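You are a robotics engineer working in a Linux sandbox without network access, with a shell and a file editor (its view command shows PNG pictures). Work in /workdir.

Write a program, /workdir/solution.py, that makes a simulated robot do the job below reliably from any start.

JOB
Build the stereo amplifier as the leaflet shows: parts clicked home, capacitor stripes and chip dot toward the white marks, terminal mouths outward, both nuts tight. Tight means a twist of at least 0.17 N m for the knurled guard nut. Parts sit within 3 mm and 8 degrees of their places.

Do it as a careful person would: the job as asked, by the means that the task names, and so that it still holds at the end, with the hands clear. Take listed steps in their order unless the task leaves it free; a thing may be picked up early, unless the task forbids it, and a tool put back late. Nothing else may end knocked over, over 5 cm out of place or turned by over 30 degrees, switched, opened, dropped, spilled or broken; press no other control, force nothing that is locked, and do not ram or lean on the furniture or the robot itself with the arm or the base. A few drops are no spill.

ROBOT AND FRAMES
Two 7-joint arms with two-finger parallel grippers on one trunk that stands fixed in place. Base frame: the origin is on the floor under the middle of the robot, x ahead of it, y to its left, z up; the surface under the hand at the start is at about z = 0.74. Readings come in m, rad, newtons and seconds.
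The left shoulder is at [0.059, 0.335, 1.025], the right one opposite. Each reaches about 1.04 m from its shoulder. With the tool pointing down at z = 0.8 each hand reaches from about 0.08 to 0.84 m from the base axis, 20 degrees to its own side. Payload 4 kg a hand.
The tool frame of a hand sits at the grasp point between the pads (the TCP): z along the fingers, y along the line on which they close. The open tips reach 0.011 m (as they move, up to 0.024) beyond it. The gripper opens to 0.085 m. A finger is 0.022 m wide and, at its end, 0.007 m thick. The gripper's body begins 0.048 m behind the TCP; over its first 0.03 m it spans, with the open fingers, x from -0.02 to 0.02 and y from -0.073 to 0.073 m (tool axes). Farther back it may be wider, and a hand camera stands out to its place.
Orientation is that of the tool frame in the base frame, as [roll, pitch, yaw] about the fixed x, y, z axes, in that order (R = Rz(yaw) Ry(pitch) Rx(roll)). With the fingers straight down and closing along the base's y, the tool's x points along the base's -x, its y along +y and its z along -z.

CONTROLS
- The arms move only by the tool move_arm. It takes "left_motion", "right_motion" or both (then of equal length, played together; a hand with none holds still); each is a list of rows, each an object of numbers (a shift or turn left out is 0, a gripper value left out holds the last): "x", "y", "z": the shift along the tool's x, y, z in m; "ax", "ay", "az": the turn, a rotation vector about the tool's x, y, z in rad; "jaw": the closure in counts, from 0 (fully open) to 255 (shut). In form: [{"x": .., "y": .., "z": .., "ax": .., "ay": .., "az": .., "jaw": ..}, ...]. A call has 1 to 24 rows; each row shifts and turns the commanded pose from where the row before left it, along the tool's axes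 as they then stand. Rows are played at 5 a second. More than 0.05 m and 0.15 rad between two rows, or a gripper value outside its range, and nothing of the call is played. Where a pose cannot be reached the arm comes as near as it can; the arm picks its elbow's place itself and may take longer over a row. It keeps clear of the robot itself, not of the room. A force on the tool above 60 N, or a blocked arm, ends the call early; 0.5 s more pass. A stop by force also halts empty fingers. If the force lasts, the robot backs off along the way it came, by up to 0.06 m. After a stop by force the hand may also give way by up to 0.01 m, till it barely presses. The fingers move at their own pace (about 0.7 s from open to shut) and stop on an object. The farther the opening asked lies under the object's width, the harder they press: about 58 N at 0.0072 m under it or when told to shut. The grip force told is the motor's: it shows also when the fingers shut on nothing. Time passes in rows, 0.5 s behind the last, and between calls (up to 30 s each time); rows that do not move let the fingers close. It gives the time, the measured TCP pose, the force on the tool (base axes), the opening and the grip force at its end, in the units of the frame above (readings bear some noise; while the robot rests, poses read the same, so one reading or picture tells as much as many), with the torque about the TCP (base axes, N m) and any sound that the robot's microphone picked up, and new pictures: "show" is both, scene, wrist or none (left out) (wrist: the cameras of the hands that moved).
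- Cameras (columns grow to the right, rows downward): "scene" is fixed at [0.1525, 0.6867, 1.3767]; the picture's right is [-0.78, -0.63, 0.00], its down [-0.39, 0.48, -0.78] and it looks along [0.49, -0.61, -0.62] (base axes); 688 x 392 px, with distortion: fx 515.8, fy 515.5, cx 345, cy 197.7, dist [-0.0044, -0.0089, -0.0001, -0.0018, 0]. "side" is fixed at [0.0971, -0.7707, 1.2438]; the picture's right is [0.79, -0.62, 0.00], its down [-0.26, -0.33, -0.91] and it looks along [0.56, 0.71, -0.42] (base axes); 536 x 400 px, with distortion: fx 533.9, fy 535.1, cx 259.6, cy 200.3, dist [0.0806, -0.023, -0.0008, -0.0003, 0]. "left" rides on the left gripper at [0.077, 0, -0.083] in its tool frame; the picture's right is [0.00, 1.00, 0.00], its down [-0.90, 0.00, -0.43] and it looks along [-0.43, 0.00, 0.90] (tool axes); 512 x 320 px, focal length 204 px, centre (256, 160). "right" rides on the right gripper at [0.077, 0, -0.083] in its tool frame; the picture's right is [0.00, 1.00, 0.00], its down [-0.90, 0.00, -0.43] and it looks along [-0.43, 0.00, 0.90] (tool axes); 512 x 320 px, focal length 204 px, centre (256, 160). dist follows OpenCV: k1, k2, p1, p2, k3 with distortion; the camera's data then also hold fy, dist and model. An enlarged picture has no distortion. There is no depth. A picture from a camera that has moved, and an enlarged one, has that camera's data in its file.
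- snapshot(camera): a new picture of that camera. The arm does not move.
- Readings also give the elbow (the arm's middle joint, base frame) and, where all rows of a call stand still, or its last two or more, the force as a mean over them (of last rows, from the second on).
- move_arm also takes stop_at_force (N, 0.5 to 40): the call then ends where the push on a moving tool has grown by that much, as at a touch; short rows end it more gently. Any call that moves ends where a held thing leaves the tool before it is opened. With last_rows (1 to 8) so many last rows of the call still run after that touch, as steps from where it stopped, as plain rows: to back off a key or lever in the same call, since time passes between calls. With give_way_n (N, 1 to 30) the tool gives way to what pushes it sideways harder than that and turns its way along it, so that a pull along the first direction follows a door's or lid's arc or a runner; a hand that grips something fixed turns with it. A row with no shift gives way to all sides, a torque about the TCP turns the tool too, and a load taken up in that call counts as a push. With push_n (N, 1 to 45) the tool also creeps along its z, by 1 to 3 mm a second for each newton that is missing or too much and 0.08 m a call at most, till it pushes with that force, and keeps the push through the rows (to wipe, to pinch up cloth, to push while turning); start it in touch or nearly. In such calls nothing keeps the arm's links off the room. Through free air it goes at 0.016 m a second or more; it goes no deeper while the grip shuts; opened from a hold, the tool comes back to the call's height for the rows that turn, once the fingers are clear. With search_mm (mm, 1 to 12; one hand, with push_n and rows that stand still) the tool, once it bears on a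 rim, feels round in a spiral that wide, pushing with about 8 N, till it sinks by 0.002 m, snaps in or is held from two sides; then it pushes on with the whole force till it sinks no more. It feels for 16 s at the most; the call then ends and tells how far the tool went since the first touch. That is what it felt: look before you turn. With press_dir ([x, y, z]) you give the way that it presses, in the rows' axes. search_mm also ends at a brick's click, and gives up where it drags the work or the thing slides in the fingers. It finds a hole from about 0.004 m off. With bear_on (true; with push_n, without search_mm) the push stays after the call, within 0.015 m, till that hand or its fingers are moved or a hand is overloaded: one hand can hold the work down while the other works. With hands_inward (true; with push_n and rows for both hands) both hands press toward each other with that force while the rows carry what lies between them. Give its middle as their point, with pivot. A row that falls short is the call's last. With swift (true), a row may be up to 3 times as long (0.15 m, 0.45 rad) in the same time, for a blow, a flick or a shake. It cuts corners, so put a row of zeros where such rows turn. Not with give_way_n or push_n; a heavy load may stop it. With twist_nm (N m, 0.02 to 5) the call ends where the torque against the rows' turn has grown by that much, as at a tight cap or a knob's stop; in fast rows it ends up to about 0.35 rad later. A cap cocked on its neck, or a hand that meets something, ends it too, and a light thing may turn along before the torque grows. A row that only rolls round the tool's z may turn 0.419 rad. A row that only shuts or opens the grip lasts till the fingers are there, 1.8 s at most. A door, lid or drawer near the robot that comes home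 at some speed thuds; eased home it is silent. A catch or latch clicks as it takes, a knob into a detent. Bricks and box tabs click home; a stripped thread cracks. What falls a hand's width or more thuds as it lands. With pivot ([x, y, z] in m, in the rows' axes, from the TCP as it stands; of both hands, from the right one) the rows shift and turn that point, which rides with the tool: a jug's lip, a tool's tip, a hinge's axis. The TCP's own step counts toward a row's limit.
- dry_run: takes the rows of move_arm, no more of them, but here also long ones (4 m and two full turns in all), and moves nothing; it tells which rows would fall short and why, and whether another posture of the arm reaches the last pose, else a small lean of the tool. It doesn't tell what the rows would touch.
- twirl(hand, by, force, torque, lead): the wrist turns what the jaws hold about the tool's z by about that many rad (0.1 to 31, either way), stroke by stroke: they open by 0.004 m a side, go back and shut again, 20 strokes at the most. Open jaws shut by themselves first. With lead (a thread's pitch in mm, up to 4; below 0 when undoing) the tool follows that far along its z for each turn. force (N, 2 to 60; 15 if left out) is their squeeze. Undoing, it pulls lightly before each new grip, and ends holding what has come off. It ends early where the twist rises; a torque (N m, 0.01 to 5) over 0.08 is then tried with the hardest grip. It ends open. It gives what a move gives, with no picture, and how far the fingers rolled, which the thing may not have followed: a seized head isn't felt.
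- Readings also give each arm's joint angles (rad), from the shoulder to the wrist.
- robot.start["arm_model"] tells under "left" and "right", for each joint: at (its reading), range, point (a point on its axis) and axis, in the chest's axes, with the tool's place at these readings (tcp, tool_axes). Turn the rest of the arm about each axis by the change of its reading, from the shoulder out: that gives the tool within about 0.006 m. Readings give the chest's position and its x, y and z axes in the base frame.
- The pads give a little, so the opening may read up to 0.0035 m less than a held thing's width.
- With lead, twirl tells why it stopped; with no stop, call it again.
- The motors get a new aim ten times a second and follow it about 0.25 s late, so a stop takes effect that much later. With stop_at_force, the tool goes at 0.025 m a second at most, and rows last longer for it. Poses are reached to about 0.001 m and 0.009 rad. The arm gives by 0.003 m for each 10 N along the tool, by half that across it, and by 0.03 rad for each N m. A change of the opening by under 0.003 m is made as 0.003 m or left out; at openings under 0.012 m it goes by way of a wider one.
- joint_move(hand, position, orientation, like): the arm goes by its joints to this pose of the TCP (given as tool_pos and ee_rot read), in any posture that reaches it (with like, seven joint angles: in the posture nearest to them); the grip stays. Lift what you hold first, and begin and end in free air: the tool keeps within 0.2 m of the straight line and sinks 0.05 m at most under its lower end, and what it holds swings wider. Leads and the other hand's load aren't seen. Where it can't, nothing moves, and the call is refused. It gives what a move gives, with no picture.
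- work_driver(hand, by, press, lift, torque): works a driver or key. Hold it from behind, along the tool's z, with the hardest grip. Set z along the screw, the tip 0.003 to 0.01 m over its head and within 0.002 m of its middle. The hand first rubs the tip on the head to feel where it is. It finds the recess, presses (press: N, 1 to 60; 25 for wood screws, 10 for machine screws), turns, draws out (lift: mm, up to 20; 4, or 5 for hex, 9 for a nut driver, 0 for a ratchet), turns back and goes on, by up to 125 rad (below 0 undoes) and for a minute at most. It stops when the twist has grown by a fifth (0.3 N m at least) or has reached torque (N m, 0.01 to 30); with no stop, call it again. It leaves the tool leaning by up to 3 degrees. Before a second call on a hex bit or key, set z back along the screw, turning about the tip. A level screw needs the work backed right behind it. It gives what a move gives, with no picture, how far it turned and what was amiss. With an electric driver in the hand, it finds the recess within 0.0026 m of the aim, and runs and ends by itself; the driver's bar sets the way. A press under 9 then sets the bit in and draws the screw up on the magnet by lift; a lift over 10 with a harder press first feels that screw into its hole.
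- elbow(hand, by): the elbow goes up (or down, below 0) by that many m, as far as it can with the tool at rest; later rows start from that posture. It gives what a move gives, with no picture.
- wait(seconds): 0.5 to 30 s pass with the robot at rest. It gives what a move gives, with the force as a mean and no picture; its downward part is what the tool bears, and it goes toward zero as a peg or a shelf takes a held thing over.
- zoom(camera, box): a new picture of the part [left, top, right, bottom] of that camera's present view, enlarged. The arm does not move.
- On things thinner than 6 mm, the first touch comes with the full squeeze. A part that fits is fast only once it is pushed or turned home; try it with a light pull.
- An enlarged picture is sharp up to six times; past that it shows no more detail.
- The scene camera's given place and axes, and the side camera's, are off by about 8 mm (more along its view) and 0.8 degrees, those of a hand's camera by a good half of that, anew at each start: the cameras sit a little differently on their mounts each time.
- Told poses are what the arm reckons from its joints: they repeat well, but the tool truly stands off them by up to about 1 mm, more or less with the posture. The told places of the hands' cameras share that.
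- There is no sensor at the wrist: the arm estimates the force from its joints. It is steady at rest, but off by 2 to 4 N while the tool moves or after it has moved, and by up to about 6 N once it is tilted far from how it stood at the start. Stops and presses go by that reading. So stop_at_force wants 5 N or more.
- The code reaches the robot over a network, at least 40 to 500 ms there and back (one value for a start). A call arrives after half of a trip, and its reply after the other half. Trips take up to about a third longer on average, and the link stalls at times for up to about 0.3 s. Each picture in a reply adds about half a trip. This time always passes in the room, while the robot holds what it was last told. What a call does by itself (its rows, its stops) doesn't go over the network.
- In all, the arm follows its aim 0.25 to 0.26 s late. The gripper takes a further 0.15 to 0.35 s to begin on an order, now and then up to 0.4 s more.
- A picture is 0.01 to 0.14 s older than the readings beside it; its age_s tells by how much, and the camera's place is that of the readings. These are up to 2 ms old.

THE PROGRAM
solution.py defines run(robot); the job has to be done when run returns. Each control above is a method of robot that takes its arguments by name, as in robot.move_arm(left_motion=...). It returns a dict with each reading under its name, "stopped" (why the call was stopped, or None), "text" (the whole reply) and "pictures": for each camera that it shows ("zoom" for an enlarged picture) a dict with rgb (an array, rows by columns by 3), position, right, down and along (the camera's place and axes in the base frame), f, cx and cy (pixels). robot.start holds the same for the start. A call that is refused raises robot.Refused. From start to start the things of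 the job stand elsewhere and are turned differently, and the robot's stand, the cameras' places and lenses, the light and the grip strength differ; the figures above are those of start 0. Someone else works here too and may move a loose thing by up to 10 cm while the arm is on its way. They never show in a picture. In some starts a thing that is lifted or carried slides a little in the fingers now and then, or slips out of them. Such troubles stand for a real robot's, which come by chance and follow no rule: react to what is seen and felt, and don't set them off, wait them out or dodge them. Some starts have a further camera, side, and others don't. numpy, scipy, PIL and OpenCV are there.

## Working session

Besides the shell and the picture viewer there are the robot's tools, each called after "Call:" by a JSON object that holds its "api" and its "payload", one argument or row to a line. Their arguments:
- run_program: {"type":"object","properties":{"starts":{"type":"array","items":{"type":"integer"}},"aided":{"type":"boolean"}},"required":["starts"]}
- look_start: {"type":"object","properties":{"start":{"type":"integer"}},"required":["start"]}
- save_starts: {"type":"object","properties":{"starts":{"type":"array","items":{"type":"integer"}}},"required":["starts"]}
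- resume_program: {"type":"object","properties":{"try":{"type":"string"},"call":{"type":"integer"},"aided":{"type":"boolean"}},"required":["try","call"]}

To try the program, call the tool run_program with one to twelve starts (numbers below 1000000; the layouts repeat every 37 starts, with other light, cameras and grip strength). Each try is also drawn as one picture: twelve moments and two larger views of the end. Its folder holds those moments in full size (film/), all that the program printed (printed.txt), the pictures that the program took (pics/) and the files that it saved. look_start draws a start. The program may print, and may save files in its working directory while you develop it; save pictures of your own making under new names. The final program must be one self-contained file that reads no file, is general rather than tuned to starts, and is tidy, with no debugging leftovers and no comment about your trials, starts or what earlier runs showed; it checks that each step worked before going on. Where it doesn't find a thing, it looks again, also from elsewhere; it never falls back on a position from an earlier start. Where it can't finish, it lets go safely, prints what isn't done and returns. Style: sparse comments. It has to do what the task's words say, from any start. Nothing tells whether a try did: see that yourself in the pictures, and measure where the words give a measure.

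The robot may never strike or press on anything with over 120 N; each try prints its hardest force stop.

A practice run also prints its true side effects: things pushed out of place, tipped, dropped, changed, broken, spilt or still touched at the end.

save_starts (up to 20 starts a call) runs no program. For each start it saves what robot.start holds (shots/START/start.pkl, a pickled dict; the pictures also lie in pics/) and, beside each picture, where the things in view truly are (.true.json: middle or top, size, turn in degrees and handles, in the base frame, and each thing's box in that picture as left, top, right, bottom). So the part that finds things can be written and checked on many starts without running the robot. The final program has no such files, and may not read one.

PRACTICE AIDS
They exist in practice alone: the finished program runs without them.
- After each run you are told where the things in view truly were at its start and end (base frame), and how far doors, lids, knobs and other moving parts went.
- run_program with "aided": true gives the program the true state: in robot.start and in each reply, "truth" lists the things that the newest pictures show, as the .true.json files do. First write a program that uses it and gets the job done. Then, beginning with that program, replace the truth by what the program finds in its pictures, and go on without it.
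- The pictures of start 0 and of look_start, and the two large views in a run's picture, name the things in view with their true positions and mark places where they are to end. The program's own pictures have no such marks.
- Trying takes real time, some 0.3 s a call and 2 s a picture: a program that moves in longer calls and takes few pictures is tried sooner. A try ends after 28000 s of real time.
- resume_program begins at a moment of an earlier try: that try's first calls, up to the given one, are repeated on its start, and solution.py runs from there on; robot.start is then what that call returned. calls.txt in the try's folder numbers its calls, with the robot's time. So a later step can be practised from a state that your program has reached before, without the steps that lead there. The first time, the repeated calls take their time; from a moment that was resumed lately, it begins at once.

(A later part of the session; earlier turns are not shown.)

```bash
cd /workdir; cat src/e_arm.py
```

```text
# ---------------------------------------------------------------- the arms

TIGHT = 0.26  # N m, with a margin for the error of the arm's estimate


class Trouble(Exception):
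    """A step didn't work out; the caller looks again and tries anew."""


class OutOfReach(Trouble):
    pass


class Gone(Trouble):
    """A part isn't where it was."""


class Blocked(Trouble):
    """The hand met something that it didn't know of."""


class Shifted(Trouble):
    """The board isn't where it was."""


class Stuck(Exception):
    """The job can't be finished."""


def lean_and_yaw(R):
    lean = turn_onto(-EZ, R[:, 2])
    flat = lean.T @ R @ DOWN
    return turn_vector(lean), np.arctan2(flat[1, 0], flat[0, 0])


def wrapped(a):
    return (a + np.pi) % (2 * np.pi) - np.pi


def between(A, B, share, yaw_change):
    (lean0, yaw0), (lean1, _) = lean_and_yaw(A[:3, :3]), lean_and_yaw(B[:3, :3])
    R = turn(lean0 + (lean1 - lean0) * share) @ spin(yaw0 + yaw_change * share) @ DOWN
    return frame(R, A[:3, 3] + (B[:3, 3] - A[:3, 3]) * share)


def line(A, B, yaw_change=None, pace=1.0):
    """Poses from A to B, near enough to each other to be played as rows."""
    (lean0, yaw0), (lean1, yaw1) = lean_and_yaw(A[:3, :3]), lean_and_yaw(B[:3, :3])
    change = wrapped(yaw1 - yaw0) if yaw_change is None else yaw_change
    turning = abs(change) + np.linalg.norm(lean1 - lean0)
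    count = int(max(np.linalg.norm(B[:3, 3] - A[:3, 3]) / 0.04, turning / 0.14) / pace) + 1
    return [between(A, B, share, change) for share in np.arange(1, count + 1) / count]


class Arm:
    """One arm, with its poses in the frame on which both arms agree."""
    UPPER, FORE, WRIST, SWIVEL = 0.421, 0.314, 0.3095, 0.2
    EASY = -0.45, 0.35, -0.8, 1.6, 0.25, 1.35

    def __init__(self, robot, hand):
        self.robot, self.hand = robot, hand
        self.side = 1 if hand == "left" else -1
        start = robot.start
        self.shoulder = np.array(start["chest position"]) + np.array(start["arm_model"][hand]["point"][1])
        self.agreed, self.mount = np.eye(4), np.eye(4)
        self.holding, self.snaps = 0.0, 0
        self.note(start)
        self.aim = self.tool
        self.camera = inverse(self.tool) @ View(start["pictures"][hand]).told
        lens = start["pictures"][hand]
        self.f, self.centre = lens["f"], np.array([lens["cx"], lens["cy"]])
        self.size = np.array(lens["rgb"].shape[1::-1])

    def note(self, reply):
        hand = self.hand
        self.reply = reply
        told = frame(Rotation.from_euler("xyz", reply[hand + "_ee_rot"]).as_matrix(), reply[hand + "_tool_pos"])
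        self.tool = self.agreed @ told
        self.opening = reply[hand + "_gripper_width"]
        self.joints = np.array(reply[hand + "_joint angles"])
        self.elbow = np.array(reply[hand + "_elbow"])
        self.force = np.array(reply.get(hand + "_mean force", reply[hand + "_force"]))
        self.snaps += bool(re.search("heard:.*(snap|click)", reply.get("text", "")))
        if 'heard' in reply.get('text', ''): log('HEARD', self.hand, extra(reply))
        if self.holding and ("left the tool" in (reply["stopped"] or "") or self.opening < self.holding - 4 * MM):
            log('SLIP', self.hand, self.tool[:3, 3] * 1e3, self.opening * 1e3, self.holding * 1e3, extra(reply))
            self.holding, self.aim = 0.0, self.tool
            raise Gone("the part slipped out")
        return reply

    def order(self, control, **arguments):
        try:
            return self.note(getattr(self.robot, control)(**arguments))
        except self.robot.Refused as refusal:
            raise OutOfReach(str(refusal))

    def agree(self, correction):
        self.agreed, self.shoulder = correction @ self.agreed, apply(correction, self.shoulder)
        self.tool, self.aim = correction @ self.tool, correction @ self.aim

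    def elbow_circle(self, wrist):
        span = wrist - self.shoulder
        distance = np.linalg.norm(span, axis=-1)
        u = span / distance[..., None]
        up = unit(EZ - u * u[..., 2:])
        cos = np.clip((self.UPPER ** 2 + distance ** 2 - self.FORE ** 2) / (2 * self.UPPER * distance), -1, 1)
        return distance, u * cos[..., None], up, self.side * np.cross(up, u), np.sqrt(1 - cos ** 2)[..., None]

    def swivel(self):
        _, _, up, out, _ = self.elbow_circle(self.tool[:3, 3] - self.WRIST * self.tool[:3, 2])
        upper = apply(self.agreed, self.elbow) - self.shoulder
        return np.arctan2(upper @ out, upper @ up)

    def posture(self, T, swivel=SWIVEL):
        """Stretch, wrist bend, wrist roll and forearm heading for tool poses, from a plain model of the arm."""
        y, z = T[..., :3, 1], T[..., :3, 2]
        wrist = T[..., :3, 3] - self.WRIST * z
        distance, forward, up, out, sin = self.elbow_circle(wrist)
        fore = unit(wrist - self.shoulder - self.UPPER * (forward + sin * (np.cos(swivel) * up + np.sin(swivel) * out)))
        hinge = unit(np.cross(fore, z))
        roll = wrapped(np.pi + self.side * np.arctan2((np.cross(hinge, y) * z).sum(-1), (hinge * y).sum(-1)))
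        return distance, np.arccos(np.clip((fore * z).sum(-1), -1, 1)), roll

    def strain(self, T):
        """0 for a pose that is easy to take, 1 and more for one that is likely out of reach."""
        distance, bend, roll = self.posture(T)
        wrist = T[..., :3, 3] - self.WRIST * T[..., :3, 2]
        return np.max([0 * distance, (distance - 0.67) / 0.058, (0.40 - distance) / 0.08, (bend - 1.7) / 0.27,
                       (0.5 - bend) / 0.25, (np.abs(roll) - 2.5) / 0.42, (0.2 - wrist[..., 0] + self.shoulder[0]) / 0.08,
                       np.minimum(wrist[..., 2] - SHELF + 0.02, wrist[..., 0] + 0.08) / 0.02], 0)

    def twist(self):
        """How far the arm is from its easy posture; above 1 it is cramped, or its wrist is bent the other way."""
        return max(abs(self.swivel() - self.SWIVEL) / 0.8, np.abs(self.joints[[0, 2, 4]]).max() / 2.2, 2 * (self.joints[5] < 0))

    def rows(self, poses):
        steps = [gap(before, pose) for before, pose in zip([self.aim, *poses], poses)]
        return [dict(zip(("x", "y", "z", "ax", "ay", "az"), map(float, step))) for step in steps]

    def reaches(self, poses):
        """Whether the arm can follow the poses from where it is."""
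        poses = poses[::-1][::(len(poses) - 1) // 24 + 1][::-1]
        try:
            text = self.robot.dry_run(**{self.hand + "_motion": self.rows(poses)})["text"]
            if "fall short" in text: log('SHORT', self.hand, len(poses), self.strain(np.array(poses)).max(), self.swivel(), self.joints, re.sub(r'row (\d+, )+', 'row ', text)[:200])
            return "fall short" not in text
        except self.robot.Refused:
            return False

    def play(self, poses, opening=None, **options):
        """Follows the poses; gives the last reply, early if a call was stopped."""
        for first in range(0, len(poses), 24):
            part = poses[first:first + 24]
            rows = self.rows(part)
            if opening is not None and first == 0:
                rows[0]["jaw"] = round(np.interp(opening, [0, 0.0088, 0.0285, 0.0525, 0.085], [255, 230, 170, 100, 0]))
            reply = self.order("move_arm", **{self.hand + "_motion": rows}, **options)
            self.aim = part[-1]
            if reply["stopped"] or "out of reach" in reply["text"]:
                self.aim = self.tool
                break
        return reply

    def follow(self, poses, opening=None):
        reply = self.play(poses, opening)
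        miss = gap(poses[-1], self.tool)
        if reply["stopped"] or np.linalg.norm(miss[:3]) > 0.01 or np.linalg.norm(miss[3:]) > 0.08:
            log('FOLLOW', miss * 1e3, self.force, self.joints, extra(reply))
            self.give_way()
            failure = OutOfReach if "out of reach" in reply["text"] else Blocked
            raise failure(f"the {self.hand} hand didn't get where it should")

    def settle(self, goal, tolerance=0.25 * MM):
        """Goes to a pose nearby and takes up what the joints' friction leaves over."""
        self.follow(line(self.aim, goal) + [goal])
        for _ in range(3):
            miss = gap(self.tool, goal)
            if np.linalg.norm(miss[:3]) + 0.04 * np.linalg.norm(miss[3:]) < tolerance:
                break
            self.follow([nudged(goal, 0.8 * miss)] * 2)
            self.aim = goal

    def rise(self, height):
        self.follow(line(self.aim, lifted(self.aim, height), pace=0.6))
        self.aim = self.tool

    def feel_down(self, level, force=6):
        """Lowers the TCP slowly to the level; gives how far above it the hand came to bear.

        The force reading errs in motion, so a touch has to be felt twice.
        """
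        for _ in range(6):
            before = self.tool[2, 3]
            reply = self.play(line(self.aim, lifted(self.aim, level - self.aim[2, 3]), pace=0.1), stop_at_force=force)
            log('   feel', (self.tool[2, 3] - level) * 1e3, self.force, bool(reply['stopped']))
            if not reply["stopped"] or before - self.tool[2, 3] < MM:
                break
        return self.tool[2, 3] - level

    def push(self, force, shift=0 * EZ, **options):
        """Pushes straight down. The arm's give would skew a plain push away from the shoulder."""
        way = self.tool[:3, :3].T @ unit(0.25 * unit((self.shoulder - self.tool[:3, 3]) * [1, 1, 0]) - EZ)
        poses = [shifted(self.aim, shift * share) for share in np.linspace(0, 1, 6 + int(np.linalg.norm(shift) / (4 * MM)))]
        reply = self.play(poses, push_n=force, press_dir=way.tolist(), **options)
        log('  push', force, options, self.tool[:3, 3] * 1e3, 'F', self.force, extra(reply))
        return reply

    def ease_off(self):
        self.push(2)
        self.aim = self.tool

    def give_way(self):
        """Yields till the hand presses on nothing, so that it is told to be where it is."""
        if np.linalg.norm(self.force) > 9:
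            self.play([self.aim] * 8, give_way_n=6)
        self.aim = self.tool

    def grip(self, opening):
        self.holding = 0.0
        self.play([self.aim], opening)

    def twirl(self, by):
        """Turns a nut down till it is tight, or off if by is below 0; gives how far the fingers rolled."""
        self.holding = 0.0
        reply = self.order("twirl", hand=self.hand, by=by, force=20, torque=TIGHT if by > 0 else 1.5 * TIGHT, lead=np.copysign(0.8, by))
        self.aim = self.tool
        log('twirl', self.tool[:3, 3] * 1e3, self.force, self.opening * 1e3, extra(reply))
        rolled = re.search(r"rolled: (-?[\d.]+)", reply["text"])
        return abs(float(rolled[1])) if rolled else 0.0

    def rest(self):
        self.order("wait", seconds=0.5)

    def routes(self, goal, relief, opening, load):
        """Ways to the goal: up, across at a level that clears everything, and down."""
        start = self.aim
        change = wrapped(lean_and_yaw(goal[:3, :3])[1] - lean_and_yaw(start[:3, :3])[1])
        winding = self.side * (self.joints[6] - wrapped(self.posture(goal)[2] + np.pi * (self.joints[5] < 0)))
        changes = sorted((change, change - np.copysign(2 * np.pi, change)), key=lambda c: abs(c - winding))
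        middle = (start[:3, 3] + goal[:3, 3]) / 2
        easy = self.shoulder + [0.45, -0.1 * self.side, 0]
        for change, pull in itertools.product(changes, (0, 0.5, 1)):
            for level in min(start[2, 3], goal[2, 3]) + np.array([0, 15, 30, 50, 75, 100, 135, 175, 220]) * MM:
                first, last = (lifted(T, max(level - T[2, 3], 0)) for T in (start, goal))
                half = between(first, last, 0.5, change)
                half[:2, 3] += pull * (easy - middle)[:2]
                half[:3, :3] = turn(-pull * lean_and_yaw(half[:3, :3])[0]) @ half[:3, :3]
                across = np.array([first, *line(first, half, change / 2, 0.35), *line(half, last, change / 2, 0.35)])
                if relief.passes(across, opening, load).all():
                    up = line(start, first) + [first] if level > start[2, 3] else []
                    down = [last] + line(last, goal) if level > goal[2, 3] else []
                    yield up + line(first, half, change / 2) + line(half, last, change / 2) + down
                    break

    def go(self, goal, relief, load=NOTHING, opening=None, onward=0.0):
        """Takes a way to the goal from whose end the hand can sink onward, if there is one."""
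        for route in self.routes(goal, relief, max(self.opening, opening or 0), load):
            if self.reaches(route + [lifted(goal, -onward)]):
                self.follow(route, opening)
                return True
        return False

    def travel(self, goal, relief, load=NOTHING, opening=None, onward=0.0):
        """Goes to the goal through free air."""
        self.tuck_elbow()
        if (self.holding or self.twist() < 1) and self.go(goal, relief, load, opening, onward):
            return
        if self.twist() > 0.5:
            self.unwind(relief, load)
            if self.go(goal, relief, load, opening, onward):
                return
        raise OutOfReach(f"the {self.hand} hand finds no way")

    def withdraw(self, offset, relief, load=NOTHING):
        """Goes to a spot before the shoulder, turned in any way that suits the arm."""
        lean, yaw = lean_and_yaw(self.aim[:3, :3])
        spot = self.shoulder + np.array(offset) * [1, self.side, 1]
        for kept, change in itertools.product((0, 1), (0, 0.9, -0.9, 1.8, -1.8, 3)):
            goal = frame(turn(kept * lean) @ spin(yaw + change) @ DOWN, spot)
            if (self.joints[5] < 0 or abs(self.posture(goal)[2]) < 2.5) and self.go(goal, relief, load):
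                return
        raise OutOfReach(f"the {self.hand} hand finds no way back")

    def unwind(self, relief, load=NOTHING):
        """Brings the joints back to their easy posture, high over the table's near side."""
        log('UNWIND', self.hand, self.joints, self.swivel())
        self.withdraw((0.36, -0.03, 0.02), relief, load)
        goal = frame(spin(self.side * 1.5) @ DOWN, self.tool[:3, 3])
        told, easy = inverse(self.agreed) @ goal, np.r_[self.EASY, self.posture(goal)[2]]
        flipped = wrapped(easy * [1, 1, 1, 1, 1, -1, 1] + [0, 0, 0, 0, np.pi, 0, np.pi])
        for like in (easy, flipped, easy):
            with contextlib.suppress(OutOfReach):
                self.order("joint_move", hand=self.hand, position=told[:3, 3].tolist(), like=like.tolist(),
                           orientation=Rotation.from_matrix(told[:3, :3]).as_euler("xyz").tolist())
                self.aim = self.tool
            log('unwound', self.joints, self.swivel(), self.twist())
            if self.twist() < 0.6:
                return

    def tuck_elbow(self):
        swivel = self.swivel()
        if swivel > 0.9:
            _, _, up, _, sin = self.elbow_circle(self.tool[:3, 3] - self.WRIST * self.tool[:3, 2])
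            by = self.UPPER * sin[0] * up[2] * (np.cos(0.4) - np.cos(swivel))
            with contextlib.suppress(OutOfReach):
                self.order("elbow", hand=self.hand, by=float(by))

    def photo(self, point=None, width=None):
        """An enlarged picture, about `width` wide at the point; the whole picture without one."""
        if point is None:
            picture = self.robot.snapshot(camera=self.hand)["pictures"][self.hand]
        else:
            local = apply(inverse(self.tool @ self.camera @ self.mount), point)
            wide = int(np.clip(self.f * width / local[2], 88, self.size[0])) // 8 * 8
            box = np.array([wide, wide * self.size[1] // self.size[0]])
            corner = np.clip(self.centre + self.f * local[:2] / local[2] - box / 2, 0, self.size - box).astype(int)
            picture = self.robot.zoom(camera=self.hand, box=[*map(int, corner), *map(int, corner + box)])["pictures"]["zoom"]
        view = View(picture, self.hand, self.opening)
        view.told = self.agreed @ view.told
        return self.placed(view)

    def placed(self, view):
        view.pose = view.told @ self.mount
        view.tool = view.told @ inverse(self.camera)
        view.screens = [(hand_screen(view.opening), view.tool)]
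        return view
```

```bash
cd /workdir; cat src/f_survey.py src/g_recognise.py
```

```text
# ---------------------------------------------------------------- finding the board and the loose things

def outlines_of(mask):
    return cv2.findContours(mask, cv2.RETR_EXTERNAL, cv2.CHAIN_APPROX_NONE)[0]


def oblong_patch(view, mask, level, size):
    """The pose and the sides' lengths of the patch in the mask that is nearest to an oblong of that size."""
    mask = cv2.morphologyEx(mask.astype(np.uint8), cv2.MORPH_OPEN, disc(1))
    found = [(HERE, np.zeros(2))]
    for outline in sorted(outlines_of(mask), key=cv2.contourArea)[-4:]:
        patch = cv2.drawContours(0 * mask, [outline], 0, 1, -1)
        pixels = np.argwhere(cv2.morphologyEx(patch, cv2.MORPH_OPEN, disc(np.sqrt(patch.sum()) / 25)))[:, ::-1]
        if len(pixels) > 10:
            (x, y), sides, degrees = cv2.minAreaRect(view.onto_level(pixels, level)[:, :2].astype(np.float32))
            degrees += 90 * (sides[0] > sides[1])
            found.append((frame(spin(((degrees + 90) % 180 - 90) * DEG), [x, y, level]), np.sort(sides)))
    return min(found, key=lambda f: np.abs(np.log((f[1] / MM + 1) / size)).sum())


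def blue_patch(view, level):
    r, g, b = np.moveaxis(cv2.GaussianBlur(view.rgb, (0, 0), 1) + 4.0, 2, 0)
    return oblong_patch(view, (b > 1.35 * r) & (b > 1.17 * g), level, BOARD_SIZE)


def orange_patch(view, level):
    stain = np.linalg.norm(tints(cv2.GaussianBlur(view.rgb, (0, 0), 1)) - PLATE.tint, axis=-1)
    return oblong_patch(view, stain < 0.4, level, (PLATE.shape.high - PLATE.shape.low)[:2] / MM)


def tints(colours):
    colours = np.log(colours + 6.0)
    return colours[..., ::2] - colours[..., 1:2]


def fit_board(view, guess):
    fits = []
    for shift in ((0, 0, 0), (3, 0, 0), (-3, 0, 0), (0, 3, 0), (0, -3, 0), (0, 0, 5), (0, 0, -5)):
        start = shifted(guess, np.array(shift) * MM)
        rough = fit([view], BOARD_RIM, start, (6, 4, 2.5), (start, stiffness(5 * MM, 0.01)))
        fits.append(fit([view], BOARD, rough.pose, (2.5, 1.5, 1, 0.6)))
        if fits[-1].support > 0.7:
            break
    return max(fits, key=lambda f: f.support)


def fit_fingers(view, camera):
    """Where the camera sees its own hand."""
    pads, view.screens = pad_shape(view.opening), []
    starts = [view.tool @ frame(p=camera[:3, :3] @ shift * MM)
              for shift in itertools.product((-8, -4, 0, 4, 8), (-8, -4, 0, 4, 8), (-10, 0, 10))]
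    best = max((fit([view], pads, T, (3, 2, 1), (T, stiffness(1, 0.002))) for T in starts), key=lambda f: f.support)
    return fit([view], pads, best.pose, (1, 0.6, 0.5), (best.pose, stiffness(1, 0.004)))


def solve_mount(sightings, finger_view, fingers, mount):
    """The camera's true place on its hand, and the board's pose, that explain all sightings."""
    def misses(x):
        X, board = nudged(mount, x[:6]), nudged(sightings[0][1].pose, x[6:])
        rows = [gap(board, view.told @ X @ inverse(view.pose) @ seen.pose) / np.repeat([0.5 * MM, 0.002], 3)
                for view, seen in sightings]
        hand = finger_view.told @ X @ inverse(finger_view.pose) @ fingers.pose
        rows.append(gap(finger_view.tool, hand) / np.repeat([0.15 * MM, 0.01], 3))
        return np.concatenate(rows + [board[:2, 2] / 0.002])

    solved = least_squares(misses, np.zeros(12), x_scale=1e-3, loss="soft_l1")
    return nudged(mount, solved.x[:6]), nudged(sightings[0][1].pose, solved.x[6:]), solved.fun


def fit_plate(views):
    """The guard plate from two views, however it lies."""
    (low, other_low), (high, other_high) = ([orange_patch(view, level)[0] for view in views] for level in (0, 0.05))
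    apart, rate = (low - other_low)[:2, 3], (high - other_high - low + other_low)[:2, 3]
    guess = orange_patch(views[0], np.clip(-0.05 * apart @ rate / (rate @ rate + 1e-9), TABLE, 0.05))[0]
    fits = []
    for along, pitch, roll in itertools.product((0, -10, 10), (0, -7, 7), (0, -15, 15)):
        start = guess @ frame(turn(np.array([pitch, roll, 0]) * DEG), np.array([0, along, -3]) * MM)
        fits.append(fit(views, PLATE.shape, start, (6, 4, 2.5, 1.5, 1, 0.7), slack=0.3 * MM))
        if fits[-1].support > 0.75:
            break
    return max(fits, key=lambda f: f.support)


def fit_leaflet(views):
    starts = [frame(p=[x, y, TABLE + 0.002]) for x in (0.198, 0.21) for y in np.arange(0.001, 0.1, 0.015)]
    fits = [fit(views, LEAFLET, T, (10, 6, 4, 3), (T, stiffness([0.01, 0.01, 1e-4], [1e-4, 0.001, 0.01]))) for T in starts]
    return max(fits, key=lambda f: f.support)


Patch = namedtuple("Patch", "points width length cut tint")


def patches_of(view, odd, searched, stain, level):
    """The odd pixels as patches on a level, with their sizes in mm; small lumps are split off sprawling ones."""
    scale = view.scale(view.onto_level(view.size / 2, level)) * MM
    odd = cv2.morphologyEx((odd & searched).astype(np.uint8), cv2.MORPH_CLOSE, disc(5 * scale))
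    border = cv2.erode(searched.astype(np.uint8), disc(2), borderValue=0) == 0
    outlines = list(outlines_of(odd))
    sprawling = [outline for outline in outlines if max(cv2.minAreaRect(outline)[1]) > 80 * scale]
    lumps = cv2.morphologyEx(cv2.drawContours(0 * odd, sprawling, -1, 1, -1), cv2.MORPH_OPEN, disc(5 * scale))
    for outline in outlines + [lump for lump in outlines_of(lumps) if max(cv2.minAreaRect(lump)[1]) < 80 * scale]:
        width, length = np.sort(cv2.minAreaRect(outline)[1]) / scale
        if width > 9:
            mask = cv2.drawContours(0 * odd, [cv2.convexHull(outline) if length < 80 else outline], 0, 1, -1) > 0
            yield Patch(view.onto_level(view.pixels[mask], level), width, length, border[mask].any(), np.median(stain[mask]))


def changed_patches(view, before, board, known):
    """What on and about the chassis differs from a picture from the same place, and isn't known."""
    scale = view.scale(board[:3, 3]) * MM
    there = before.project(apply(inverse(board), view.onto_level(view.pixels, 0)))
    searched = ((there > 2) & (there < before.size - 3)).all(2)
    searched &= view.silhouette(CHASSIS, board, 15 * scale) | view.silhouette(HOLDERS, HERE, 15 * scale)
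    for shape, pose in [*known, *view.screens]:
        searched &= ~view.silhouette(shape, pose, 2.5 * scale)
    new, old = (cv2.GaussianBlur(rgb.astype(np.float32), (0, 0), 0.8 * scale) + 8 for rgb in (view.rgb, sample(before.rgb, there)))
    old *= np.median(new / old, (0, 1))
    change = np.maximum(new / cv2.dilate(old, disc(1.5 * scale)), cv2.erode(old, disc(1.5 * scale)) / new).max(2)
    return patches_of(view, change > 1.16, searched, np.log(change), 0.006)


def odd_patches(view, known):
    """What in the view is neither bare table, bare mat nor known."""
    scale, pixels = view.scale(view.onto_level(view.size / 2, TABLE)) * MM, view.pixels
    ground = view.onto_level(pixels, MAT)
    searched = (ground[..., 0] < WALL - 0.03) & (ground[..., 0] > -0.34) & (np.abs(ground[..., 1] - 0.04) < 0.72)
    for shape, pose in [*known, *view.screens]:
        searched &= ~view.silhouette(shape, pose, 4.5 * scale)
    beyond = (np.abs(ground - MAT_SHAPE.middle) - MAT_SHAPE.high + MAT_SHAPE.middle)[..., :2]
    inner, outer = beyond.max(2) < -0.007, ~view.silhouette(MAT_SHAPE, HERE, 5.5 * scale)
    image = cv2.GaussianBlur(view.rgb.astype(np.float32), (0, 0), 0.8 * scale) + 3
    light = image.mean(2)
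    tint = np.log(image / light[..., None])
    sharp = light - cv2.GaussianBlur(light, (0, 0), 1.8 * scale)
    slopes = np.stack([cv2.Sobel(sharp, -1, dx, 1 - dx, scale=scale / 8) for dx in (1, 0)], -1)
    along_rim = unit(view.project(ground + np.eye(3)[beyond.argmin(2)] * MM) - pixels)
    slope = np.linalg.norm(slopes, axis=2)
    slope = np.where(inner | outer, slope, np.abs((slopes * along_rim).sum(2)) - 0.25 * cv2.dilate(slope, disc(3)))
    stain = np.zeros_like(light)
    for region in (searched & inner, searched & outer):
        if region.any():
            stain[region] = np.linalg.norm(tint[region] - np.median(tint[region], 0), axis=1)
    odd = (stain > 0.12 + 5 / light) | (slope > 0.006 * light + 3 * np.median(slope))
    return patches_of(view, odd, searched, stain, MAT + 0.004)


# ---------------------------------------------------------------- telling the parts and their poses

SIGHTS = directions(300)


@functools.lru_cache(None)
def sketch(shape, sight):
    """A few of the edge points seen from one of the SIGHTS, about the middle, each with a point next to it."""
    index, _ = shape.visible_edges(shape.middle + 0.2 * SIGHTS[sight])
    index = index[np.linspace(0, len(index) - 1, 64).astype(int)]
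    return np.stack([shape.edge[index], shape.edge[index] + shape.tangent[index] * MM]) - shape.middle


class Scan:
    """A view's edges by direction at a pixel a millimetre, to slide shapes over. Floors are in mm above the table."""
    REACH, RIM = 27, 40
    GROUND = np.array([(x, y) for x in range(-20, 21) for y in range(-20, 21) if x * x + y * y < 450]) * MM

    def __init__(self, view, spot, floors):
        floor = int(np.median(floors))
        self.view, self.spot, self.floors = view, np.r_[spot[:2], TABLE + (floor + 9) * MM], floors
        self.origin, self.scale = view.project(self.spot), view.scale(self.spot) * MM
        strength, direction = view.ridges
        steps = np.arange(-self.REACH - self.RIM, self.REACH + self.RIM + 1) * self.scale
        pixels = self.origin + np.stack(np.meshgrid(steps, steps), -1)
        maps = []
        for k in range(8):
            along = strength * np.maximum(np.cos(2 * direction - k * np.pi / 4), 0) ** 2
            along = cv2.GaussianBlur(cv2.dilate(along, disc(0.9 * self.scale)), (0, 0), 0.5 * self.scale)
            along = sample(np.pad(along[1:-1, 1:-1], 1), pixels)
            maps.append(np.rint(170 * (along - 0.45 * cv2.blur(along, (9, 9))) + 80).astype(np.uint8))
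        self.windows = np.lib.stride_tricks.sliding_window_view(np.array(maps), (2 * self.REACH + 1,) * 2, (1, 2))
        middles = np.array([np.insert(spot[:2] + self.GROUND, 2, TABLE + layer * MM, 1) for layer in range(max(floors) + 37)])
        cells = np.rint((view.project(middles) - self.origin) / self.scale).clip(-self.REACH, self.REACH) + self.REACH
        self.cells = (cells @ [1, 2 * self.REACH + 1]).astype(int)
        self.tints = tints(sample(cv2.blur(view.rgb, (5, 5)), view.project(middles[[floor, floor + 7, floor + 15]])).reshape(-1, 3))

    def likeness(self, shape, R, layers):
        """How well the shape, so turned, matches with its middle over the GROUND, so many mm above the table."""
        sight = int((SIGHTS @ (R.T @ (self.view.pose[:3, 3] - self.spot))).argmax())
        here, beside = (self.view.project(self.spot + sketch(shape, sight) @ R.T) - self.origin) / self.scale
        way = np.rint(np.arctan2(*(beside - here).T[::-1]) * 8 / np.pi + 4).astype(int) % 8
        x, y = (np.rint(here).clip(-self.RIM, self.RIM).astype(int) + self.RIM).T
        return (self.windows[way, y, x].sum(0, dtype=np.uint16).ravel()[self.cells[layers]] / len(x) - 80) / 170


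def sweep(scans, kind, turns, count):
    """The likeliest few poses of a kind that lies on one of the floors."""
    found = []
    for R in turns:
        layers = scans[0].floors + round(-((kind.shape.hull - kind.shape.middle) @ R[2]).min() / MM)
        likeness = sum(scan.likeness(kind.shape, R, layers) for scan in scans) / len(scans)
        k, cell = np.unravel_index(likeness.argmax(), likeness.shape)
        middle = np.r_[scans[0].spot[:2] + Scan.GROUND[cell], TABLE + layers[k] * MM]
        found.append((likeness[k, cell], frame(R, middle - R @ kind.shape.middle)))
    poses = []
    for likeness, pose in sorted(found, key=lambda f: -f[0])[:40 * count]:
        if len(poses) < count and not any(kind.alike(pose, other, 3 * MM, 25 * DEG) for _, other in poses):
            poses.append((likeness, pose))
    return poses


def leeway(level):
    """How far off a part's tint may be; the board casts its blue on what lies on it."""
    return 0.55 if level > -5 * MM else 0.2


def merit(kind, seen, screens):
    """How much speaks for a fit: edges where the part has them, none where it is plain, and its tint."""
    shape = kind.shape
    points, normals, paints = shape.skin
    total, colours = 0.0, []
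    for edges, pose in seen.matches:
        view = edges.view
        eye, scale = apply(inverse(pose), view.pose[:3, 3]), view.scale(pose[:3, 3]) * MM
        shown = (unit(eye - points) * normals).sum(1) > 0.2
        shown[shown] = ~shape.hides(points[shown], eye) & view.shows(apply(pose, points[shown]), screens=screens)
        if shown.any() and len(edges.points):
            rims, pixels = view.project(apply(pose, edges.points)), view.project(apply(pose, points[shown]))
            support, printed = edges.support(pose), shape.printed[edges.index]
            contrast = sample(cv2.dilate(view.bold, disc(0.3 * scale)), rims[None])[0]
            total += np.where(printed, 2 * (support * np.sqrt(contrast) - 0.45), support - 0.45).sum()
            apart = np.linalg.norm(pixels[:, None] - rims, axis=2).min(1) > 1.1 * scale
            near, around = (sample(cv2.dilate(view.bold, disc(r * scale)), pixels[None])[0] for r in (0.4, 0.9))
            own = sample(view.rgb, pixels[None])[0]
            pale = np.clip(own.mean(1) / (np.median(own.mean(1)) + 3) - 1.3, 0, 1)
            evidence = {"plain": 0.08 - near, "rough": around - 0.4, "pale": pale - 0.4, "dark": 0.05 - 0.5 * pale}
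            total += 2 * apart @ np.select([paints[shown] == paint for paint in evidence], list(evidence.values()))
            glare = own.max(1) > max(0.8 * view.rgb.max(), np.percentile(own.max(1), 15))
            colours += list(own[~glare])
    stain = kind.off_tint(np.median(tints(np.array(colours)), 0)) if colours else 1
    return total - 600 * max(stain - leeway(apply(seen.pose, shape.hull)[:, 2].min()), 0) * len(seen.matches)


Guess = namedtuple("Guess", "kind pose support merit")


def rated(views, kind, pose, reaches=(2.5, 1.5, 0.8, 0.5), prior=None, screens=()):
    seen = fit(views, kind.shape, pose, reaches, prior, screens, slack=0.3 * MM)
    return Guess(kind, seen.pose, seen.support, merit(kind, seen, screens) / len(views))


def convincing(guess):
    return guess.support > 0.66 and guess.merit > 24


def floors_round(spot, relief):
    """The levels on which a part near the spot may lie."""
    heights = np.rint((relief.height(spot[:2] + Scan.GROUND) - TABLE) / MM).astype(int)
    levels, counts = np.unique(heights.clip(0, 90), return_counts=True)
    floors = [level + by for level in levels[counts >= min(100, counts.max())] for by in (-1, 1)]
    return np.unique(floors + [-1, 1, 4, 7, 9] * int(levels[0] < 10))


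def recognise(views, spot, floors, kinds, tilted=False, screens=()):
    """Guesses at the part near the spot, the best first."""
    scans, starts = [Scan(view, spot, floors) for view in views], []
    for kind in kinds:
        if max((kind.off_tint(scan.tints) < leeway(TABLE + max(floors) * MM) + 0.04).sum() for scan in scans) > 60:
            turns = kind.tilts if tilted else kind.rests
            starts += [(likeness, kind, pose) for likeness, pose in sweep(scans, kind, turns, 12)]
    starts.sort(key=lambda start: -start[0])
    guesses = []
    for likeness, kind, pose in starts:
        own = [guess.support for guess in guesses if guess.kind is kind]
        if len(own) < 1 + 2 * (likeness > starts[0][0] - 0.08) or max(own) > max(0.6, *(g.support - 0.1 for g in guesses)):
            guesses.append(rated(views, kind, pose, screens=screens))
    return sorted(guesses, key=lambda guess: -guess.merit)


def lead(guesses):
    """By how much the best guess beats those that differ from it."""
    best = guesses[0]
    rivals = [g.merit for g in guesses if g.kind is not best.kind or not g.kind.alike(g.pose, best.pose, 4 * MM, 20 * DEG)]
    return best.merit - max(rivals + [0])


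def held_loosely(pose, axes, shift, tilt):
    """A prior for fit() whose shifts and tilts are told along other axes, about the part's origin."""
    Q = np.kron(np.eye(2), axes.T @ pose[:3, :3])
    return pose, Q.T @ stiffness(np.array(shift) * MM, np.array(tilt) * DEG) @ Q


def guess_in_place(views, kind, seat, screens):
    """A part at its seat, level or tipped. Two views are also swept for poses farther off."""
    starts = [lifted(seat, height) for height in (0, kind.short + 2 * MM)]
    starts += [seat @ frame(turn(np.cross(way, EZ) * 13 * DEG), (way + 3.6 * EZ) * MM) for way in SIDES]
    if len(views) > 1 and kind is not PLATE:
        floors = round((seat[2, 3] - TABLE) / MM) + np.arange(0, 6 + kind.short / MM, 2, int)
        scans = [Scan(view, seat[:3, 3], floors) for view in views]
        starts += [pose for turns in (kind.rests, kind.tilts) for _, pose in sweep(scans, kind, turns, 8)]
    guesses = [rated(views, kind, start, prior=held_loosely(start, np.eye(3), (1, 1, 0.6), 2), screens=screens) for start in starts]
    best = guesses[np.argmax([guess.merit + 6 * (k < 2) + 6 * (k < 6) for k, guess in enumerate(guesses)])]
    return best._replace(pose=kind.twin_near(best.pose, seat))
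```

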